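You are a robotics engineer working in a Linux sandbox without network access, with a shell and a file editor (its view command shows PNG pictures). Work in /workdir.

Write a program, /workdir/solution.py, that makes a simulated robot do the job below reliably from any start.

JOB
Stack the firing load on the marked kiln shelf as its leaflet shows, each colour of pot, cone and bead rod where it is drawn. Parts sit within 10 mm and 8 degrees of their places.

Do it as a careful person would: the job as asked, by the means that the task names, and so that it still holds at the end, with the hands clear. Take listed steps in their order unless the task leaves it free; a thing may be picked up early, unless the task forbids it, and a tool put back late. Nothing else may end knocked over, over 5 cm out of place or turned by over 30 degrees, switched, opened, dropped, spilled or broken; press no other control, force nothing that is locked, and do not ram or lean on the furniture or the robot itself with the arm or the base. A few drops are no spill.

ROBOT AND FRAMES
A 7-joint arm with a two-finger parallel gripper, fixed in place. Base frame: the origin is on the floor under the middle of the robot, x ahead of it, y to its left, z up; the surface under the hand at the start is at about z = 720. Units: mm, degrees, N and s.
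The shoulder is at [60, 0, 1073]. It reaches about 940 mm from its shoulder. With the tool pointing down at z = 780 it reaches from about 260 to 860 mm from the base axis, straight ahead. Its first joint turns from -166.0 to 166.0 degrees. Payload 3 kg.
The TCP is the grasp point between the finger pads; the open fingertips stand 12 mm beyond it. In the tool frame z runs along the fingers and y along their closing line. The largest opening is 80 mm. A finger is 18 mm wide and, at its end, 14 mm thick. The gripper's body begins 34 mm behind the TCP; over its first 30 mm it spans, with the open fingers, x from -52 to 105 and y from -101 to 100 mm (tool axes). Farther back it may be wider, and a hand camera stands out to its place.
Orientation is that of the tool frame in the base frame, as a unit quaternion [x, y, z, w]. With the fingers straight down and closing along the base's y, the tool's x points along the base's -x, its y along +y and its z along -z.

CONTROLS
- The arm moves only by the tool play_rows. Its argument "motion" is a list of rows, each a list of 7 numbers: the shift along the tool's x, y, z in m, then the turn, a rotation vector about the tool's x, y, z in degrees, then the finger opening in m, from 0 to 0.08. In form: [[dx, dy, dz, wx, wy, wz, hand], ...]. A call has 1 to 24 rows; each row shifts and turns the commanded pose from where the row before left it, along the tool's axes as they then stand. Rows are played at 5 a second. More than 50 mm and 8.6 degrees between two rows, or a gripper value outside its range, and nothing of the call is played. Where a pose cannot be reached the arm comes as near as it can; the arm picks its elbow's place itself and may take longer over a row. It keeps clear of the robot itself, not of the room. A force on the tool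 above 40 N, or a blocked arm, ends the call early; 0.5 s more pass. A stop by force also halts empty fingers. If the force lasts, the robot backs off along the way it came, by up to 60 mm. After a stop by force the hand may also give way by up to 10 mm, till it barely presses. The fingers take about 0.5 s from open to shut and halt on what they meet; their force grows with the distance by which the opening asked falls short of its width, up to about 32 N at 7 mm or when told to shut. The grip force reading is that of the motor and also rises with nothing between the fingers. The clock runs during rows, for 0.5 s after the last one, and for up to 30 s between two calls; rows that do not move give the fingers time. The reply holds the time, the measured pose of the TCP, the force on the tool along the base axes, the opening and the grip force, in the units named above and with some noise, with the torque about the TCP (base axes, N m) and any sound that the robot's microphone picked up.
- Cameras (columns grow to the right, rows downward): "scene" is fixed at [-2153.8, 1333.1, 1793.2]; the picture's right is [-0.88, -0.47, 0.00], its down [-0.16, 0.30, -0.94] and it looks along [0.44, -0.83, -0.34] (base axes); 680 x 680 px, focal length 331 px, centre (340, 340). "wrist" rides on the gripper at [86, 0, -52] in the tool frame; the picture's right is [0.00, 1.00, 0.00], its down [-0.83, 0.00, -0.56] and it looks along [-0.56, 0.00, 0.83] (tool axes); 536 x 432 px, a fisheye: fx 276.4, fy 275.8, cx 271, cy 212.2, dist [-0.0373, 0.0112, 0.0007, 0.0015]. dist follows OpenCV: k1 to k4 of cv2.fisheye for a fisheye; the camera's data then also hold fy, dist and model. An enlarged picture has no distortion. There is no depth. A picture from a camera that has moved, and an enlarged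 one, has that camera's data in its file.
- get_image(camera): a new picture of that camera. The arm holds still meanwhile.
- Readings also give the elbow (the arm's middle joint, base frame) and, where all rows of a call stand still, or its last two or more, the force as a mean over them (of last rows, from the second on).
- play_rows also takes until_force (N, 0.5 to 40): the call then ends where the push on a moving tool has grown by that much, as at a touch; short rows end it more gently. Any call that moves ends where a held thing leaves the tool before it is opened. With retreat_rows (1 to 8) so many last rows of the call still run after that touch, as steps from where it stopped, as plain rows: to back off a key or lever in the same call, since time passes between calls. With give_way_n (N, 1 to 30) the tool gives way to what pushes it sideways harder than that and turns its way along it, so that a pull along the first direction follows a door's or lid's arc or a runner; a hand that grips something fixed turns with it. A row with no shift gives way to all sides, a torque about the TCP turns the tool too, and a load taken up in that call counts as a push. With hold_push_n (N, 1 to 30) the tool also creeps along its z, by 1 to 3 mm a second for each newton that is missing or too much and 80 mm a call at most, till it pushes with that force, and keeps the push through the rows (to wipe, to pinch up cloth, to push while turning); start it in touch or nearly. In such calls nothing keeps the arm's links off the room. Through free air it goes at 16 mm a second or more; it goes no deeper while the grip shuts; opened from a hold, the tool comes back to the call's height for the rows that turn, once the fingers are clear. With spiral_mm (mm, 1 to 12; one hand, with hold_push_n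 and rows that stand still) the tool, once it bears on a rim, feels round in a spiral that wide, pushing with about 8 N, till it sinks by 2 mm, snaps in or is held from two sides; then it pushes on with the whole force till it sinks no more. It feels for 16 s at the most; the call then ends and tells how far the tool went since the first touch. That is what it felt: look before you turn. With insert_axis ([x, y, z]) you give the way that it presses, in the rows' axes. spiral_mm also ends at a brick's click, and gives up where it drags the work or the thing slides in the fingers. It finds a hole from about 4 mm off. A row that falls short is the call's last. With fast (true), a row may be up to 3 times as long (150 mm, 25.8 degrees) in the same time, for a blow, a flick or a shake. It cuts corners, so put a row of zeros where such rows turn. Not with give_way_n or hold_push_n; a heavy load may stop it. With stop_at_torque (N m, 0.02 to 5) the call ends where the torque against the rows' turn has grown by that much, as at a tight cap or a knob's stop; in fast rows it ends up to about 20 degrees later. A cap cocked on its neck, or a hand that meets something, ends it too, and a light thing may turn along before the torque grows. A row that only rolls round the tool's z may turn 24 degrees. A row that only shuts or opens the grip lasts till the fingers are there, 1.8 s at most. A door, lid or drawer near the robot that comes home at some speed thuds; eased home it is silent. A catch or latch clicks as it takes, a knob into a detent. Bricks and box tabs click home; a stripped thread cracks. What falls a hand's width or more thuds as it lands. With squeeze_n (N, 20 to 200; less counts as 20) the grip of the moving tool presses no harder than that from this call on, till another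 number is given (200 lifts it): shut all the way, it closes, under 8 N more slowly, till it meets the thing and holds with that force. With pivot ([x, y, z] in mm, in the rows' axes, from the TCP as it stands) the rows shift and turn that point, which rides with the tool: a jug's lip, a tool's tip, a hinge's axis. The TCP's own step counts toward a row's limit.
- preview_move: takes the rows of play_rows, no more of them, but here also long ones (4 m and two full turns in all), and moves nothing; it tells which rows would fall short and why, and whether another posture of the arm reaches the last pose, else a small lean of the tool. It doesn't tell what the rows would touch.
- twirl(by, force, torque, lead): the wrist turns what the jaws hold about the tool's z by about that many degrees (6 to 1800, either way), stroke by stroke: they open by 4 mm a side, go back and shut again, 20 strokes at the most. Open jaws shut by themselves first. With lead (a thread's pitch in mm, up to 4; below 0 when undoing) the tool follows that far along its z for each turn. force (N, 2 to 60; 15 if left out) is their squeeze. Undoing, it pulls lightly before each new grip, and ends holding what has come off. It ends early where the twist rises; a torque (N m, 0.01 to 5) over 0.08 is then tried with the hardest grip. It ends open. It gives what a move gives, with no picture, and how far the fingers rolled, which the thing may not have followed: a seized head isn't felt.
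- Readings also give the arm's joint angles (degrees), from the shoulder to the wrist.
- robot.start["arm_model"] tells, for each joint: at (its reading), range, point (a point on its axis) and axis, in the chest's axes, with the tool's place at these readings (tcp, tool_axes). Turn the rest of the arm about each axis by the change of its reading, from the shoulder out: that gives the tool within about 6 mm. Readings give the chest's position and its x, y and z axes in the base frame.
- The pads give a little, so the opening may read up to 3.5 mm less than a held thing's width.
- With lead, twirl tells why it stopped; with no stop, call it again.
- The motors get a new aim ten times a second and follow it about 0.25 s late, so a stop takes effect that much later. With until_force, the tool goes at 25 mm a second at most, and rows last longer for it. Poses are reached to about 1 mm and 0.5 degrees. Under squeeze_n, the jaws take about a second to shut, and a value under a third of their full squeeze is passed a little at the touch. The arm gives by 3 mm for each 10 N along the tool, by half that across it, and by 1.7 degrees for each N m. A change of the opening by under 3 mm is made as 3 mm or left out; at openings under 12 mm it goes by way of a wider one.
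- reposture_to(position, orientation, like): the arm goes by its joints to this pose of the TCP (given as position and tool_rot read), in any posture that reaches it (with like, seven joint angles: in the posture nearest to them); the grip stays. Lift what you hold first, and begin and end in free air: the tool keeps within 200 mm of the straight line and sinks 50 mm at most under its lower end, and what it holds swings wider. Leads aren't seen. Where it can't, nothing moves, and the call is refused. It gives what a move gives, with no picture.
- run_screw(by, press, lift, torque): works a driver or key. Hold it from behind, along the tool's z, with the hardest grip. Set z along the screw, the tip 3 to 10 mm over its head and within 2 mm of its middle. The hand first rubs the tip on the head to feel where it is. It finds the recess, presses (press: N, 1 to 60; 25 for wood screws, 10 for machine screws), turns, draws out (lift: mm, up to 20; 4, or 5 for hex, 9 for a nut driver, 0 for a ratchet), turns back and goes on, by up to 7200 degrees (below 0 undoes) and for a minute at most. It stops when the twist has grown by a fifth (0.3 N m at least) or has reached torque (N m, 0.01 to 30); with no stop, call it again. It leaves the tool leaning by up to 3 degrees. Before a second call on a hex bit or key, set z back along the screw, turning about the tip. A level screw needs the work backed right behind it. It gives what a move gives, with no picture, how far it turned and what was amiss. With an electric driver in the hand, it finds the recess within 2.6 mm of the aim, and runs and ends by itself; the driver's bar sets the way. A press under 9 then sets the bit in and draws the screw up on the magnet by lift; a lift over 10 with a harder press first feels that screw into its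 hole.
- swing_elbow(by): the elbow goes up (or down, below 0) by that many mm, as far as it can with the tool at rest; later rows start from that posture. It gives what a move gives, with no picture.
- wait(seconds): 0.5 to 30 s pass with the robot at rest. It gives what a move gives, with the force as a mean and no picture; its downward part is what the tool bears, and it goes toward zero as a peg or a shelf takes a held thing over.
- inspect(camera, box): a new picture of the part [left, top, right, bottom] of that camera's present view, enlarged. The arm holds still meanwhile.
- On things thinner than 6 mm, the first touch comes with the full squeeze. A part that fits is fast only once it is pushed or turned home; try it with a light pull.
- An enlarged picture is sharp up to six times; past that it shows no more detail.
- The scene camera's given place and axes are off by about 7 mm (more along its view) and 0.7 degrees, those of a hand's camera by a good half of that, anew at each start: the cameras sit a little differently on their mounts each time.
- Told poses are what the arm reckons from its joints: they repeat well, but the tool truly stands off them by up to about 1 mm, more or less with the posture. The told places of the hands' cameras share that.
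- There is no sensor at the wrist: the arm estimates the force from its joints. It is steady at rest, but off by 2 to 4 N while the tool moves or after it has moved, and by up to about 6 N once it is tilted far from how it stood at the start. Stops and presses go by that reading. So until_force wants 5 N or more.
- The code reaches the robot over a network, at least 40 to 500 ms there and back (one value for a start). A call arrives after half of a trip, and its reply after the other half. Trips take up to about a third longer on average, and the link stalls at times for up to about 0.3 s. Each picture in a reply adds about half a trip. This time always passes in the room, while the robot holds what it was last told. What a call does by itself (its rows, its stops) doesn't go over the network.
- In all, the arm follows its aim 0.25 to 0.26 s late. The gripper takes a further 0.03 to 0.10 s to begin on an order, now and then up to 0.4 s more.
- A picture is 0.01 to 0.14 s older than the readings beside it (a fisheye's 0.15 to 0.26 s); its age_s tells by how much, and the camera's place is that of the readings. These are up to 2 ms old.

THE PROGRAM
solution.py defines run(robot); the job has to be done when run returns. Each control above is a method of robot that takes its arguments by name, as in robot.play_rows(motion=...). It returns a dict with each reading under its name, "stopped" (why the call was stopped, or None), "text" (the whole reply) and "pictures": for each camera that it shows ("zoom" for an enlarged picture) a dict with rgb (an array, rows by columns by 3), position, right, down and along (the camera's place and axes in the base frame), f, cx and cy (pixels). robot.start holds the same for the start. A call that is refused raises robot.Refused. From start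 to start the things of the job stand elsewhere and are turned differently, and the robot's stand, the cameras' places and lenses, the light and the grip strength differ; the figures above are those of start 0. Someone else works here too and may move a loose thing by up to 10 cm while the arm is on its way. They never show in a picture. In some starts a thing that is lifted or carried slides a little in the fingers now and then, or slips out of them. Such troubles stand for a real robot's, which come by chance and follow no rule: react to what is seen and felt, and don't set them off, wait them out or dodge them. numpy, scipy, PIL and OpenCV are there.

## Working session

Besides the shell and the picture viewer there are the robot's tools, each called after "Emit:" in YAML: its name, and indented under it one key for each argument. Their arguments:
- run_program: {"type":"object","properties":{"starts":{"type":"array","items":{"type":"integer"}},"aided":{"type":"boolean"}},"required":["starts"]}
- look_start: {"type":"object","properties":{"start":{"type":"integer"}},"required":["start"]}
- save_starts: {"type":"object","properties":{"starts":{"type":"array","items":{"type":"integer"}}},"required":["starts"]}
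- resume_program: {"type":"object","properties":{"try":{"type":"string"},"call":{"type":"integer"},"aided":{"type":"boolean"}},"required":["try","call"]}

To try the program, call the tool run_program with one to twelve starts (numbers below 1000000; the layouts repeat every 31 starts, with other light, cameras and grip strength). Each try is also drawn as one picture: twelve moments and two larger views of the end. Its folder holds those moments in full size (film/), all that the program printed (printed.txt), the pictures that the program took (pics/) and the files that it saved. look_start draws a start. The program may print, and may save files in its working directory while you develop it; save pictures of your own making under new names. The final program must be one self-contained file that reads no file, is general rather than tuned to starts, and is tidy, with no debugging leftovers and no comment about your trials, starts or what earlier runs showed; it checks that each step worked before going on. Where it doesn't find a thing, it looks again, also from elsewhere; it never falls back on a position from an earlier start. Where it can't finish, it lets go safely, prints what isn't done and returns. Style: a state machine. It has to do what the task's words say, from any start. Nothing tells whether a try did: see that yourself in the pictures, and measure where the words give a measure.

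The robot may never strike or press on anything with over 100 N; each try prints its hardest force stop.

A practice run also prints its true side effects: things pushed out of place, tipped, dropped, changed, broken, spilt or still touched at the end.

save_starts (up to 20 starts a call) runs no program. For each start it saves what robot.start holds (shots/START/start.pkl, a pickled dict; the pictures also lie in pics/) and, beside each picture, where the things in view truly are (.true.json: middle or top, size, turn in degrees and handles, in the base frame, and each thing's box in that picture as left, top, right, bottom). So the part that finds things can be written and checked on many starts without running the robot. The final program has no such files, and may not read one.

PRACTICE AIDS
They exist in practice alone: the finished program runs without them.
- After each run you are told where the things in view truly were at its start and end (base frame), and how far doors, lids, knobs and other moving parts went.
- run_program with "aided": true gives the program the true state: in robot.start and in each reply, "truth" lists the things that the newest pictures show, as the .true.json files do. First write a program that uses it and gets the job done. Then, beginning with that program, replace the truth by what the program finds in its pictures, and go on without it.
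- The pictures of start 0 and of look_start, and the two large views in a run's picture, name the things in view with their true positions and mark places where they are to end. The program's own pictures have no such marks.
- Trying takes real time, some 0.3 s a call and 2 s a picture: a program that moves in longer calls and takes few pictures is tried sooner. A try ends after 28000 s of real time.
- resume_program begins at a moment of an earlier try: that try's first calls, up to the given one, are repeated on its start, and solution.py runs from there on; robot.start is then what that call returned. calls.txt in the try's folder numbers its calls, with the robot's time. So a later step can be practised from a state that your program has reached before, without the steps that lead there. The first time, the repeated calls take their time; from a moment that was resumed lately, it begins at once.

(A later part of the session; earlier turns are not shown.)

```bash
            if support < 0.5:
                continue
            colours = {}
            for name, (spots, _, _) in DRAWN.items():
                middle = apply(page, (*np.mean(list(spots.values()), 0), 0))
                colours[name] = read_colours(self.arm.picture(middle, 70), page, name)
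            if all(colours.values()):
                self.bench.fixed[1:] = [(LEAFLET, flat(*page[:3, 3], bearing(page[:3, 0])))]
                self.slots = loading_order(frame, colours)
                return self.survey
        raise Trouble("the leaflet cannot be read")

    def sweep(self):
        """Wide views along the board, from other places each time."""
        frame, shift = self.bench.frame, self.rounds["survey"] % 3
        self.rounds["survey"] += 1
        self.arm.set_fingers(80)
        views = []
        for i, u in enumerate(np.linspace(-390, 390, 6) + (0, 50, -50)[shift]):
            target = apply(frame, (u, (-30, -90, 20)[shift], BOARD_TOP))
            leans = (14, 22, 30, 4) if (i + shift) % 2 else (-8, 0, 8, 16, 24, 32)
            views.append(self.look(target, [(heading, lean, 370, 26) for lean in leans
                                            for heading in (bearing(frame[:3, 1]), bearing(target))]))
        return [view for view in views if view]

    def survey(self):
        """Find all parts, and forget those that are no longer where they were."""
        bench, views = self.bench, self.sweep()
        placed = [self.filling(slot) for slot in self.slots]
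        bench.things = [t for t in bench.things if (t in placed or t.kind.shape is SHELF) and self.stayed(t, views)]
        wanted = collections.Counter((slot.kind, slot.colour) for slot in self.slots)
        for thorough in (False, True):
            for kind, colour in sorted(wanted, key=lambda key: STOCK.index(key[0].name)):
                missing = wanted[kind, colour] - sum((t.kind, t.colour) == (kind, colour) for t in bench.things)
                if missing:
                    detect(bench, views, kind, colour, missing, range(len(kind.rests) if thorough else kind.usual))
        for thing in bench.things:
            bench.note_fitting(thing)
        if len(bench.things) < len(self.slots) and self.rounds["survey"] < 3:
            return self.survey
        return self.choose

    def stayed(self, thing, views):
        """Whether a thing's colour still shows at its place, as far as that is in sight."""
        points, others = apply(thing.pose, thing.kind.shape.core), self.bench.screens([thing])
        seen = np.concatenate([view.labels_at(points[unhidden(points, view, others)]) for view in views])
        return len(seen) < len(points) or np.mean(seen == LABEL[thing.colour]) > 0.35

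    # ------------------------------------------------------------------ choosing and planning

    def choose(self):
        """Take up the first slot that is not filled; check each tier before it is covered and at the end."""
        roofed = any(slot.kind.shape is SHELF and self.filling(slot, 15, 15) for slot in self.slots)
        open_slots = [slot for slot in self.slots if not self.filling(slot) and not (roofed and slot.step < 5)]
        tier = "upper" if not open_slots else "lower" if open_slots[0].kind.shape is SHELF and not roofed else None
        if tier and tier not in self.checked:
            return self.inspect_load
        if not open_slots:
            return self.finish
        self.slot = slot = open_slots[0]
        self.rounds[slot] += 1
        if self.rounds[slot] > 8:
            return self.finish
        self.checked -= {"upper"} if slot.step >= 5 else {"upper", "lower"}
        taken = [self.filling(other) for other in self.slots]
        loose = [t for t in self.bench.things if slot.suits(t) and t not in taken]
        if not loose:
            return self.survey
        loose.sort(key=lambda t: slot.miss(t)[0])
        self.thing = loose[0 if slot.miss(loose[0])[0] < 30 else (self.rounds[slot] - 1) // 2 % len(loose)]
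        riders = [self.filling(other, 20, 180) for other in self.slots if slot in other.on and other.step != 5]
        self.parking = any(riders)
        self.thing = next((rider for rider in riders if rider), self.thing)
        return self.locate

    def locate(self):
        """Measure the chosen thing from close by."""
        thing = self.thing
        self.arm.set_fingers(80)
        views = self.look_round(thing)
        merit, T = measure(self.bench, thing, views)
        if merit < GOOD_FIT:
            raise Trouble(f"the {thing.colour} {thing.kind.name} is not where it was seen")
        thing.pose = T
        if not self.parking and self.filling(self.slot, 4, 4) is thing and self.rounds[self.slot] > 1:
            return self.choose
        return self.plan_shelf if thing.kind.shape is SHELF else self.plan

    def plan(self):
        """Plan the move to the slot; failing that, clear the way or set the thing down afresh first."""
        thing, slot = self.thing, self.slot
        if not self.parking:
            if self.way_cleared([t for t in self.bench.things if t is not thing and slot.blocked_by(t)]):
                return self.locate
            self.move = plan_move(self.space([thing]), thing, [slot.pose])
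            if self.move:
                return self.pick
        self.parking, self.move = True, plan_parking(self.space([thing]), thing)
        if self.move:
            return self.pick
        near = sorted((t for t in self.bench.things if t is not thing and t.kind.shape is not SHELF),
                      key=lambda t: np.linalg.norm(t.middle - thing.middle))[:3]
        if self.way_cleared([t for t in near if plan_parking(self.space([thing, t]), thing)]):
            return self.locate
        raise Trouble(f"there is no way to take the {thing.colour} {thing.kind.name}")

    def way_cleared(self, things):
        """Make it the errand to set the first loose one of these things aside, if there is one."""
        placed = [self.filling(slot) for slot in self.slots]
        loose = [t for t in things if t not in placed and t.kind.shape is not SHELF]
        if loose and self.rounds["cleared"] < 12:
            self.rounds["cleared"] += 1
            self.thing, self.parking = loose[0], True
            return True
        return False

    # ------------------------------------------------------------------ moving a part

    def pick(self):
        arm, thing, grip = self.arm, self.thing, self.move.grip
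        if not self.travel(backed(thing.pose @ grip.tool, HOVER)):
            raise Trouble("there is no clear way to the part")
        view = arm.picture(thing.middle, thing.kind.shape.radius + 18)
        if not self.refit(thing, [view], (2, 2, 0.4, 0.5, 0.5, 2), 3.0):
            raise Trouble(f"the {thing.colour} {thing.kind.name} has moved")
        tool = thing.pose @ grip.tool
        arm.set_fingers(self.move.pick_opening)
        arm.go(backed(tool, 22), 5, until_force=8)
        arm.go(tool, 4, until_force=8)
        if distance(arm.tool, tool) > 0.8:
            arm.go(tool, 2, until_force=8)
        arm.set_fingers(0)
        if abs(arm.opening - grip.width + 1) > 4.5:
            raise Trouble("the fingers did not close on the part")
        self.in_hand = invert(grip.tool)
        arm.go(shifted(arm.tool, 15 * Z), 4)
        arm.go(shifted(arm.tool, 30 * Z), 10)
        return self.carry

    def carry(self):
        self.check_hold()
        if not self.travel(shifted(self.move.goal @ invert(self.in_hand), 40 * Z)):
            raise Trouble("there is no clear way to the part's place")
        return self.set_down

    def check_hold(self):
        if self.arm.opening < 2.5:
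            raise Trouble(f"the {self.thing.colour} {self.thing.kind.name} has slipped out of the fingers")

    def see_in_hand(self):
        """Measure how the part sits between the fingers."""
        arm, thing = self.arm, self.thing
        expected = arm.tool @ self.in_hand
        view = arm.picture(apply(expected, thing.kind.shape.middle), thing.kind.shape.radius + 18)
        self.check_hold()
        how = dict(spread=(4, 1, 4, 3, 10, 3), reach=4.0, axes=arm.tool[:3, :3])
        slid = [shifted(arm.tool @ pose(R=turn(Y, by)) @ self.in_hand, way) for by in (0, -15, 15, -35, 35)
                for way in (0 * Z, -6 * Z, -12 * Z, 6 * arm.tool[:3, 0], -6 * arm.tool[:3, 0])]
        merit, T = best_fit(thing.kind, thing.colour, slid[:1], [view], (), **how)
        if merit < GOOD_FIT + 0.1:
            merit, T = best_fit(thing.kind, thing.colour, slid, [view], (), **how)
        if merit > GOOD_FIT - 0.15:
            self.in_hand = invert(arm.tool) @ T
        return view

    def set_down(self):
        """Lower the part till it is felt to stand at the height where it should."""
        arm, thing = self.arm, self.thing
        for _ in range(4):
            self.see_in_hand()
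            tool = self.move.goal @ invert(self.in_hand)
            planned = self.move.goal @ self.move.grip.tool
            if distance(tool, planned) > 6 or angle(tool[:3, 2], planned[:3, 2]) > 8:
                return self.replan
            if thing.kind.shape is CONE and not self.parking:
                self.aim_cone()
                tool = arm.tool.copy()
                tool[2, 3] = (self.move.goal @ invert(self.in_hand))[2, 3]
            else:
                arm.go(shifted(tool, 20 * Z), 10)
                if not arm.move(shifted(tool, 6 * Z), 4, until_force=7):
                    arm.go(shifted(tool, 5 * Z), 2)
            arm.move(shifted(tool, -6 * Z), 1.2, until_force=5)
            self.check_hold()
            if arm.tool[2, 3] < tool[2, 3] + 3:
                return self.release
            arm.go(shifted(tool, 30 * Z), 5)
        raise Trouble(f"the {thing.colour} {thing.kind.name} does not go down to its place")

    def aim_cone(self):
        """Bring the cone's foot just over its hole, by views that show both."""
        arm, cone, holder = self.arm, self.thing, self.filling(self.slot.on[0], 15, 15)
        rim_over_floor = 16 - HOLE_FLOOR
        for above in (8, 3, 3, 3, 3, 3, 3):
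            hole = holder.pose @ pose((np.round(apply(invert(holder.pose), self.slot.pose[:3, 3])[0] / 32) * 32, 0, 16))
            goal = pose(hole[:3, 3] + above * Z, self.move.goal[:3, :3])
            error = difference(arm.tool @ self.in_hand, goal)
            if above == 3 and np.linalg.norm(error[:2]) < 0.35 and abs(error[2]) < 1.5:
                break
            arm.go(goal @ invert(self.in_hand), 3, until_force=7)
            view = arm.picture(apply(goal, (0, 0, 15)), 55)
            cone.pose = arm.tool @ self.in_hand
            self.refit(holder, [view], (2, 2, 0.2, 0.1, 0.1, 1), 2.0)
            if self.refit(cone, [view], (1.5, 1.5, 1.5, 2, 2, 2), 2.0):
                self.in_hand = invert(arm.tool) @ cone.pose
        self.move.goal[2, 3] = hole[2, 3] - rim_over_floor

    def replan(self):
        """The part has slid in the fingers: find a way to set it down as it sits now."""
        thing, grip = self.thing, Grip(invert(self.in_hand), self.move.grip.width, 0)
        thing.pose = self.arm.tool @ self.in_hand
        move = None if self.parking else plan_move(self.space(), thing, [self.slot.pose], grip)
        if move is None:
            self.parking, move = True, plan_parking(self.space(), thing, grip)
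        self.rounds["replanned"] += 1
        if move is None or self.rounds["replanned"] > 20:
            raise Trouble(f"the {thing.colour} {thing.kind.name} sits badly in the fingers")
        self.move = move
        return self.carry

    def release(self):
        arm, thing = self.arm, self.thing
        thing.pose = pose((arm.tool @ self.in_hand)[:3, 3], self.move.goal[:3, :3])
        thing.pose[2, 3] = self.move.goal[2, 3]
        arm.set_fingers(self.move.release_opening)
        self.in_hand = None
        arm.go(backed(arm.tool, 20), 5)
        arm.go(backed(arm.tool, HOVER - 20), 15)
        return self.verify

    def verify(self):
        """See where the part has come to rest; one that is not well in its slot is taken up again."""
        arm, thing = self.arm, self.thing
        arm.set_fingers(80)
        view = arm.picture(thing.middle, thing.kind.shape.radius + 18)
        if not self.refit(thing, [view], (3, 3, 0.5, 1.5, 1.5, 4)):
            merit, T = measure(self.bench, thing, self.look_round(thing))
            if merit < GOOD_FIT:
                raise Trouble(f"the {thing.colour} {thing.kind.name} is not where it was set down")
            thing.pose = T
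        return self.choose

    # ------------------------------------------------------------------ the plain shelf

    def edge_grip(self, shelf, hinge, lifted, pitch, opening, sunk=0.0):
        """The tool at the shelf's left edge, with the lower pad under it, and the opening.

        The shelf is lifted by an angle about a hinge (point, axis), and the fingers point down by pitch."""
        point, axis = hinge
        lift = pose(point, turn(axis, lifted)) @ pose(-point) @ shelf
        R = lift[:3, :3] @ np.array([-Y, -Z, X]).T @ turn(X, lifted - pitch)
        under_pad = apply(lift, (-73, -10, 0))
        return pose(under_pad - max(opening, 9) / 2 * R[:, 1] + 5.5 * R[:, 2] - sunk * Z, R), opening

    def post_hinge(self):
        """The line through the outer top corners of the back and the right post."""
        posts = {slot.pose[0, 3]: self.filling(slot, 15, 15) or slot for slot in self.slots if slot.kind.shape is POST}
        back, right, _ = (post.middle + self.bench.frame[:3, :3] @ (12, 12, 35) for post in posts.values())
        return right, unit(back - right)

    def plan_shelf(self):
        """Plan how the fingers get under the plain shelf and lift its edge, and make room for that."""
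        shelf, frame = self.thing, self.bench.frame
        T = min((shelf.pose @ same for same in shelf.kind.alike), key=lambda P: angle(P[:3, 0], frame[:3, 0]))
        if angle(T[:3, 2], Z) > 4 or T[2, 3] < frame[2, 3] + 20:
            print("The plain shelf lies where the fingers cannot get under it.")
            return self.finish
        shelf.pose = T = flat(*T[:3, 3], bearing(T[:3, 0]))
        if T[2, 3] > frame[2, 3] + 55:
            self.move = self.lifting(T, self.post_hinge())[::-1]
        else:
            rails = next((P for shape, P in self.bench.fixed if shape is RAILS), T)
            hinge = apply(rails, (46.5, 0, 0)), rails[:3, 1]
            self.move = [self.edge_grip(T, hinge, 0, 30, 80, 4)]
            self.move += [self.edge_grip(T, hinge, by, 30 - by, 80) for by in np.arange(0, 10.1)]
            self.move += [self.edge_grip(T, hinge, by, 20, 148 - 6.8 * by) for by in np.arange(10.5, 20.1, 0.5)]
        way = self.move + self.lifting(self.slot.pose, self.post_hinge())
        way = way[::4] + [(shifted(tool, -45 * T[:3, 0]), opening) for tool, opening in (way[0], way[-1])]
        others = [t for t in self.bench.things if t is not shelf]
        spaces = {t: self.space([other for other in others if other is not t]) for t in others}
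        blocking = [t for t in others if min(solid.gap(apply(invert(tool) @ t.pose, t.kind.shape.skin)).min()
                                             for tool, opening in way for solid in hand_solids(round(opening))) < 8]
        return self.locate if self.way_cleared(blocking) else self.lift_shelf

    def lifting(self, shelf, hinge):
        """The way from holding the shelf tilted on two posts to having it lie on all three, let go."""
        path = [self.edge_grip(shelf, hinge, 17 * (1 - k), 17 + 8 * k, 12 + 60 * k) for k in np.linspace(0, 1, 18)]
        return path + [self.edge_grip(shelf, hinge, 0, 25, 72, 4)]

    def lift_shelf(self):
        arm, shelf, (tool, opening) = self.arm, self.thing, self.move[0]
        outside = shifted(tool, -45 * shelf.pose[:3, 0])
        if not self.travel(shifted(outside, 130 * Z)):
            raise Trouble("there is no clear way to the plain shelf")
        arm.set_fingers(opening)
        arm.go(outside, 15)
        view = arm.picture(apply(shelf.pose, (-60, 0, 5)), 200)
        if fit(SHELF, shelf.pose, [view], self.bench.screens([shelf]), (2, 2, 1, 0.5, 0.5, 1))[1] < 0.4:
            raise Trouble("the plain shelf has moved")
        arm.go(tool, 5, until_force=10)
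        if stopped := arm.follow(self.move):
            raise Trouble(f"the arm stopped: {stopped}")
        arm.set_fingers(0)
        if abs(arm.opening - 8.5) > 3.5:
            raise Trouble("the fingers did not close on the plain shelf")
        self.in_hand = invert(self.edge_grip(np.eye(4), (0 * Z, Y), 0, 0, 9)[0])
        arm.go(shifted(arm.tool, 30 * Z), 6)
        return self.lay_shelf

    def lay_shelf(self):
        arm, shelf = self.arm, self.thing
        path = self.lifting(self.slot.pose, self.post_hinge())
        over = shifted(path[0][0], 45 * Z)
        arm.go(shifted(arm.tool, Z * (over[2, 3] + 25 - arm.tool[2, 3])), 10)
        arm.go(shifted(over, 25 * Z), 12)
        arm.go(over, 8)
        self.check_hold()
        arm.picture(apply(arm.tool @ self.in_hand, (-80, 0, 4)), 200)
        arm.go(shifted(path[0][0], 6 * Z), 6)
        arm.go(shifted(path[0][0], 6 * Z), 6)
        arm.go(path[0][0], 1.5)
        self.check_hold()
        shelf.pose, self.in_hand = self.slot.pose, None
        if stopped := arm.follow(path):
            raise Trouble(f"the arm stopped: {stopped}")
        arm.go(shifted(arm.tool, -45 * shelf.pose[:3, 0]), 8)
        arm.go(shifted(arm.tool, 110 * Z), 20)
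        arm.set_fingers(80)
        if not self.refit(shelf, self.look_round(shelf), (8, 8, 2, 2, 2, 5), 10.0):
            raise Trouble("the plain shelf is not where it was laid")
        return self.choose

    # ------------------------------------------------------------------ checking and ending

    def inspect_load(self):
        """Measure every part of the tier that is in sight."""
        upper = any(slot.kind.shape is SHELF and self.filling(slot, 15, 15) for slot in self.slots)
        frame = self.bench.frame
        target, ahead = apply(frame, (0, 0, 95 if upper else 25)), bearing(frame[:3, 1])
        self.arm.set_fingers(80)
        views = [self.look(target, [(ahead + side, lean, 260, 28) for side in sides for lean in (28, 18)], 135)
                 for sides in ((-65, -40), (0, 15), (65, 40))]
        for slot in self.slots:
            thing = self.filling(slot)
            if thing and (slot.step >= 5) == upper and slot.kind.shape is not STILT:
                if not self.refit(thing, [view for view in views if view], (3, 3, 1.5, 2, 2, 3), 4.0):
                    self.bench.things.remove(thing)
                    raise Trouble(f"the {slot.title} is no longer in its place")
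        self.checked.add("upper" if upper else "lower")
        return self.choose

    def recover(self):
        """Get the hand free and clear, then look at the bench anew."""
        arm = self.arm
        if not self.slots:
            return self.find_shelf
        self.let_go()
        return self.survey

    def let_go(self):
        """Set down whatever is in the fingers and draw the hand back."""
        arm, thing = self.arm, self.thing
        if self.in_hand is not None:
            held, self.bench.things = arm.opening > 2.5, [t for t in self.bench.things if t is not thing]
            if held and thing.kind.shape is not SHELF:
                thing.pose = arm.tool @ self.in_hand
                move = plan_parking(self.space(), thing, Grip(invert(self.in_hand), arm.opening, 0))
                with contextlib.suppress(Trouble):
                    if move:
                        self.travel(shifted(move.goal @ invert(self.in_hand), 40 * Z))
            if held:
                arm.move(shifted(arm.tool, -250 * Z), 3, until_force=6)
            self.in_hand = None
        if arm.width == 0:
            arm.set_fingers(min(arm.opening + 14, 80))
        arm.move(backed(arm.tool, 45), 8)
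        arm.move(shifted(arm.tool, 40 * Z), 15)

    def finish(self):
        if self.slots:
            self.let_go()
        self.arm.go(shifted(self.arm.tool, Z * max(0, 1020 - self.arm.tool[2, 3])))
        return None

    def report(self):
        undone = [slot.title for slot in self.slots if not self.filling(slot, 10, 8)]
        if not self.slots:
            print("Not done: the marked shelf or its leaflet was not found, so nothing was moved.")
        else:
            print(f"Not done: {', '.join(undone)}." if undone else "The load is stacked as the leaflet shows.")


def run(robot):
    Job(robot).run()
E
python3 - <<'E'
s=open('/workdir/src/00_head.py').read()
s=s.replace("import functools\n","import collections\nimport contextlib\nimport functools\n")
open('/workdir/src/00_head.py','w').write(s)
s=open('/workdir/src/70_job.py').read()
s=s.replace('''        spaces = {t: self.space([other for other in others if other is not t]) for t in others}
''','')
s=s.replace('''        posts = {slot.pose[0, 3]: self.filling(slot, 15, 15) or slot for slot in self.slots if slot.kind.shape is POST}
        back, right, _ = (post.middle + self.bench.frame[:3, :3] @ (12, 12, 35) for post in posts.values())
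''','''        posts = [self.filling(slot, 15, 15) or slot for slot in self.slots if slot.kind.shape is POST]
        back, right, _ = (apply(post.pose, POST.middle) + self.bench.frame[:3, :3] @ (12, 12, 35) for post in posts)
''')
s=s.replace('''        arm = self.arm
        if not self.slots:
            return self.find_shelf''','''        if not self.slots:
            return self.find_shelf''')
open('/workdir/src/70_job.py','w').write(s)
s=open('/workdir/src/45_leaflet.py').read()
s=s.replace('''    def miss(self, thing):''','''    def blocked_by(self, thing):
        points = apply(invert(self.pose) @ thing.pose, thing.kind.shape.skin)
        return self.kind.shape.hull.gap(points).min() < 3

    def miss(self, thing):''')
open('/workdir/src/45_leaflet.py','w').write(s)
s=open('/workdir/src/40_bench.py').read()
s=s.replace('''    def ground(self''','''    def note_fitting(self, thing):
        """Add the socket, the rest or the rails that a thing is first found on."""
        shape, key = FITTINGS.get(thing.kind.name), (thing.kind, thing.colour)
        if shape and key not in self.fitted:
            self.fitted.add(key)
            self.fixed.append((shape, pose(thing.middle - Z * thing.kind.shape.middle, self.frame[:3, :3])))

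    def ground(self''')
s=s.replace('''        self.fixed = [(BOARD, frame)]
''','''        self.fixed, self.fitted = [(BOARD, frame)], set()
''')
open('/workdir/src/40_bench.py','w').write(s)
s=open('/workdir/src/15_kinds.py').read()
s=s.replace('''        self.alike, self.grips, self.guesses = alike, grips, guesses
''','''        self.alike, self.guesses = alike, guesses
        self.grips = [grip for grip in grips
                      if min(body.gap(apply(invert(grip.tool), shape.skin)).min() for body in HAND_BODY) > 3]
''')
open('/workdir/src/15_kinds.py','w').write(s)
E
cat > dev/debug.py <<'E'


# ---- development only
import time as _time, traceback as _tb, pickle as _pk
np.set_printoptions(precision=1, suppress=True, linewidth=200)
_D = dict(truth=[], job=None, n=0, pics=0, t0=_time.time(), fits=[], stop=None)
_call0 = Arm._call
def _call(self, control, **a):
    _D['n'] += 1
    s = _call0(self, control, **a)
    if control in ('inspect', 'get_image'): _D['truth'] = self.reading.get('truth') or []; _D['pics'] += 1
    if s: print('     stop call', _D['n'], control, s[:70], 'z', self.reading['position'][2], 'F', self.reading['ft_force'], 'o', self.reading['opening'])
    return s
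Arm._call = _call
_bf0 = best_fit
def best_fit(kind, colour, starts, views, others, **how):
    m, T = _bf0(kind, colour, starts, views, others, **how)
    if views and views[0].dist is None:
        mid = apply(T, kind.shape.middle); ts = [t for t in _D['truth'] if t['name'].endswith(kind.name) and 'marked' not in t['name']]
        e = ''
        if ts:
            t = min(ts, key=lambda t: np.linalg.norm(mid - t['centre'])); e = f"err {mid - t['centre']} true tilt {t['tilt']} yaw {t['yaw']}"
        L = invert(_D['job'].bench.frame) @ T
        print(f"     fit#{_D['n']} {colour} {kind.name} {len(starts)}s{len(views)}v m{m:.2f} at {L[:3,3]} tilt {angle(T[:3,2],Z):.1f} yaw {bearing(L[:3,0]):.1f} {e}")
        _D['fits'].append((_D['n'], kind.name, colour, m, T, [(v.told, v.tool, v.opening) for v in views]))
    return m, T
def _wrap(name):
    f = getattr(Job, name)
    @functools.wraps(f)
    def g(self):
        _D['job'] = self
        if name not in ('choose', 'carry', 'release'):
            print(f"[{_D['n']} {self.arm.reading['clock']:.0f}s/{_time.time()-_D['t0']:.0f}] {name}", (self.slot.title + (' PARK ' + self.thing.kind.name if self.parking else '')) if name == 'locate' else '')
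        r = f(self)
        if name in ('plan', 'replan') and isinstance(self.move, Move):
            m = self.move; a, b = self.thing.pose @ m.grip.tool, m.goal @ m.grip.tool
            print(f"     cost {m.cost:.1f} tilts {angle(a[:3,2],-Z):.0f} {angle(b[:3,2],-Z):.0f} roll {self.arm.chain.roll(a):.0f} {self.arm.chain.roll(b):.0f} open {m.pick_opening} {m.release_opening} park {self.parking}")
        if name == 'pick': print('     held', self.arm.opening, self.arm.reading['grip_force'])
        if name == 'set_down' and r == self.release: print('     down dz %.1f' % ((self.arm.tool @ self.in_hand)[2,3] - self.move.goal[2,3]), 'slid', difference(invert(self.move.grip.tool), self.in_hand))
        if name == 'survey': print('     found', len(self.bench.things), [(t.kind.name, *apply(invert(self.bench.frame), t.middle).round().astype(int).tolist()) for t in self.bench.things if not any(self.filling(s) is t for s in self.slots)] if self.rounds['survey'] > 1 else '')
        return r
    setattr(Job, name, g)
for _n in 'find_shelf calibrate_camera read_leaflet survey choose locate plan pick carry set_down replan release verify plan_shelf lift_shelf lay_shelf inspect_load recover finish'.split():
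    if hasattr(Job, _n): _wrap(_n)
def run(robot):
    import builtins, sys
    job = Job(robot); log = open('log.txt', 'w'); out = sys.stdout
    global print
    def print(*a, **k):
        builtins.print(*a, file=log, flush=True)
        if not str(a[0]).startswith(('[', '   ')): builtins.print(f"[{_D['n']}]", *a)
    try: job.run()
    except Exception: print(_tb.format_exc())
    _pk.dump(dict(fits=_D['fits'], mounting=job.arm.calibration.mounting, white=job.arm.calibration.white, frame=job.bench and job.bench.frame), open('dbg.pkl', 'wb'))
    print('calls', _D['n'], 'pics', _D['pics'], 'real', round(_time.time() - _D['t0']), 'clock', job.arm.reading['clock'])
E
cat > dev/build.sh <<'E'
#!/bin/bash
# build.sh [debug]: concatenates src/*.py into solution.py, with dev/debug.py appended if asked
cd /workdir; cat src/*.py ${1:+dev/debug.py} > solution.py; python3 -m py_compile solution.py && wc -l solution.py
E
dev/build.sh debug; cd dev; cat > t_plan.py <<'E'
from lib import *
t0=time.time()
WANT=[('shelf','white',1),('rack','tan',1),('holder','clay',1),('pot','green',1),('pot','blue',1),('pot','pink',1),('post','tan',3),('stilt','clay',3),('cone','red',1),('cone','yellow',1),('cone','grey',1),('rod','purple',1),('rod','orange',1)]
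class R: Refused=Exception
for i in map(int,sys.argv[1:]):
    d=load(i); b=Bench(d['S']); sv=[l['view'] for l in d['log'] if l['tag']=='survey']
    lv=[l['view'] for l in d['log'] if l['tag']=='leaf'][0]; page,_=spot_page(lv,d['S']); b.fixed.append((LEAFLET,flat(*page[:3,3],bearing(page[:3,0]))))
    slots=loading_order(d['S'],{n:read_colours(lv,page,n) for n in DRAWN})
    for k,c,n in WANT: detect(b,sv,KINDS[k],c,n,range(KINDS[k].usual))
    for th in b.things:
        ts=[t for t in d['truth'] if t['name'].endswith(th.kind.name) and t['views'] and np.linalg.norm(th.middle-t['centre'])<30]
        if ts: th.pose=measure(b,th,ts[0]['views'])[1]
        b.note_fitting(th)
    ch=Chain(d['start']); done=[]; o=[]
    for s in slots:
        th=min((t for t in b.things if s.suits(t) and t not in done),key=lambda t:s.miss(t)[0]); done.append(th)
        if s.kind.name!='shelf':
            t0=time.time(); sp=Space(b,ch,[th]); m=plan_move(sp,th,[s.pose]); tag=''
            if not m: m=plan_parking(sp,th); tag='PARK'
            if m:
                a,c=th.pose@m.grip.tool,m.goal@m.grip.tool
                r=next(plan_route(sp,ch.posture(shifted(a,45*Z)),m.grip.width,shifted(c,40*Z),(th.kind.shape,invert(m.grip.tool))),None)
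                o.append(f"{s.kind.name}{tag}:{m.cost:.0f}/{angle(a[:3,2],-Z):.0f}>{angle(c[:3,2],-Z):.0f}/h{r and round(r[1][2,3]-739)}/{time.time()-t0:.0f}s")
            else: o.append(s.kind.name+':NONE')
        th.pose=s.pose
    print(i,' '.join(o),flush=True)
E
export OMP_NUM_THREADS=1; (python3 t_plan.py 0 1 2 3 4 & python3 t_plan.py 5 6 7 8 9; wait); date
```

```text
1795 solution.py
5 stilt:0/1>0/h54/0s stilt:0/0>0/h54/0s stilt:10/15>12/h90/1s pot:5/15>15/h90/0s pot:3/8>15/h90/0s pot:5/15>15/h120/0s post:0/0>0/h150/0s post:0/0>0/h150/0s post:0/0>0/h150/0s rack:2/0>0/h133/0s holder:NONE cone:4/12>12/h180/0s cone:2/1>0/h220/1s cone:3/0>0/h220/1s rod:2/5>0/h163/0s rod:22/6>30/h180/1s
0 stilt:1/0>0/h89/0s stilt:6/0>0/h89/1s stilt:NONE pot:0/0>0/h89/0s pot:0/0>0/h77/0s pot:28/30>30/h259/0s post:0/0>0/h149/0s post:0/0>0/h149/0s postPARK:0/1>0/h119/0s rack:26/1>0/h150/0s holder:NONE cone:4/0>0/h168/0s cone:2/1>0/h219/1s cone:2/0>0/h219/0s rod:2/5>0/h162/1s rod:22/6>30/h179/2s
1 stilt:0/1>0/h90/0s stilt:NONE stilt:5/19>0/h90/0s pot:0/0>0/h90/0s pot:0/0>0/h78/0s pot:27/30>30/h260/0s post:0/0>0/h150/0s post:0/0>0/h150/0s post:0/0>0/h150/0s rack:2/0>0/h133/0s holder:NONE cone:37/36>36/h168/0s cone:NONE cone:3/0>0/h220/1s rod:2/5>0/h163/0s rod:21/0>30/h180/2s
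6 stilt:7/0>0/h54/1s stilt:1/1>0/h90/0s stilt:4/18>0/h90/0s pot:0/0>0/h78/0s pot:3/4>15/h90/0s pot:2/0>0/h120/0s post:1/0>0/h150/0s post:0/0>0/h150/0s post:0/0>0/h150/0s rack:26/1>0/h151/0s holder:1/0>0/h134/0s cone:4/12>12/h169/0s cone:31/25>24/h370/0s cone:5/12>12/h220/1s rod:2/7>0/h163/1s rod:21/2>30/h180/2s
7 stilt:0/1>0/h53/0s stilt:0/1>0/h89/0s stilt:1/1>0/h89/1s pot:6/14>15/h89/0s pot:0/0>0/h77/0s pot:0/0>0/h119/0s post:0/0>0/h149/0s post:0/0>0/h149/0s post:0/0>0/h149/0s rack:1/0>0/h132/0s holder:23/0>0/h133/0s cone:17/24>24/h168/0s cone:NONE cone:3/0>0/h219/1s rod:2/5>0/h162/0s rod:21/1>30/h179/1s
2 stilt:0/1>0/h90/0s stilt:0/1>0/h54/0s stilt:0/0>0/h54/0s pot:0/0>0/h90/0s pot:0/0>0/h78/0s pot:0/0>0/h120/0s post:0/0>0/h150/0s post:1/0>0/h150/0s post:0/0>0/h150/0s rack:0/0>0/h133/0s holder:NONE cone:2/0>0/h169/0s cone:7/12>12/h220/1s cone:3/0>0/h220/1s rod:2/3>0/h163/0s rod:21/2>30/h180/1s
8 stilt:3/1>0/h90/1s stilt:0/0>0/h90/0s stilt:0/0>0/h90/0s pot:3/0>0/h90/0s pot:0/0>0/h78/0s pot:0/0>0/h120/0s post:5/15>15/h150/0s post:0/0>0/h150/0s postPARK:0/1>0/h120/0s rack:1/0>0/h133/0s holder:2/0>0/h134/0s cone:15/24>24/h168/0s cone:NONE cone:5/12>12/h220/0s rod:2/3>0/h163/1s rod:21/2>30/h180/2s
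3 stilt:1/0>0/h90/0s stilt:0/1>0/h90/0s stilt:4/17>0/h90/0s pot:0/0>0/h90/0s pot:0/0>0/h78/0s pot:0/0>0/h120/0s post:1/0>0/h150/0s post:0/0>0/h150/0s post:0/0>0/h150/0s rack:45/30>30/h150/0s holder:37/17>0/h260/0s cone:20/24>24/h168/0s cone:NONE cone:6/12>12/h220/0s rod:2/3>0/h163/1s rod:21/1>30/h180/2s
9 stilt:1/1>0/h90/0s stilt:4/1>0/h90/1s stilt:0/1>0/h90/0s pot:5/15>15/h90/0s pot:0/0>0/h78/0s pot:1/0>0/h120/0s post:0/0>0/h150/0s post:0/0>0/h150/0s postPARK:0/1>0/h220/0s rack:2/0>0/h133/0s holder:1/0>0/h134/0s cone:13/12>12/h169/0s cone:1/0>0/h220/0s cone:13/24>24/h220/0s rod:2/0>0/h163/1s rod:21/1>30/h180/2s
4 stilt:NONE stilt:1/1>0/h53/0s stilt:10/17>12/h89/0s pot:4/10>15/h89/0s pot:0/0>0/h77/0s pot:0/0>0/h119/0s post:0/0>0/h149/0s post:0/0>0/h149/0s post:0/0>0/h149/0s rack:1/0>0/h132/0s holder:1/0>0/h133/0s cone:15/24>24/h168/0s cone:4/12>12/h219/0s cone:6/12>12/h219/0s rod:3/7>0/h162/0s rod:21/1>30/h179/2s
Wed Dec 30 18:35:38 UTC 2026
```

```bash
cd /workdir; ls; ls dev src runs; wc -l src/*.py
```

```text
__pycache__
dev
pics
runs
shots
solution.py
src
start0
dev:
base.py
build.sh
cal0.pkl
cal1.pkl
cal2.pkl
cal3.pkl
cal4.pkl
cal5.pkl
cal6.pkl
cal7.pkl
cal8.pkl
cal9.pkl
collect.py
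debug.py
io_.py
leaf0.pkl
leaflet.png
lib.py
m1.png
m2.png
mont.py
plate_test.py
show.py
t_cal.py
t_col.py
t_det.py
t_dims.py
t_fit.py
t_leaf.py
t_plan.py
t_rect.py
tile.py
v.png
v1.py
v2.png

runs:
002_start1
003_start0
004_start0
005_start0
006_start1
007_start1
008_start1
009_start0
009_start5
010_start128
010_start161
010_start195
010_start229
010_start263
010_start32
010_start64
010_start96

src:
00_head.py
10_shapes.py
15_kinds.py
20_view.py
25_fit.py
30_shelf.py
40_bench.py
45_leaflet.py
50_arm.py
60_plan.py
70_job.py
   94 src/00_head.py
  148 src/10_shapes.py
   75 src/15_kinds.py
  155 src/20_view.py
   56 src/25_fit.py
   76 src/30_shelf.py
  169 src/40_bench.py
  102 src/45_leaflet.py
  164 src/50_arm.py
  172 src/60_plan.py
  529 src/70_job.py
 1740 total
```

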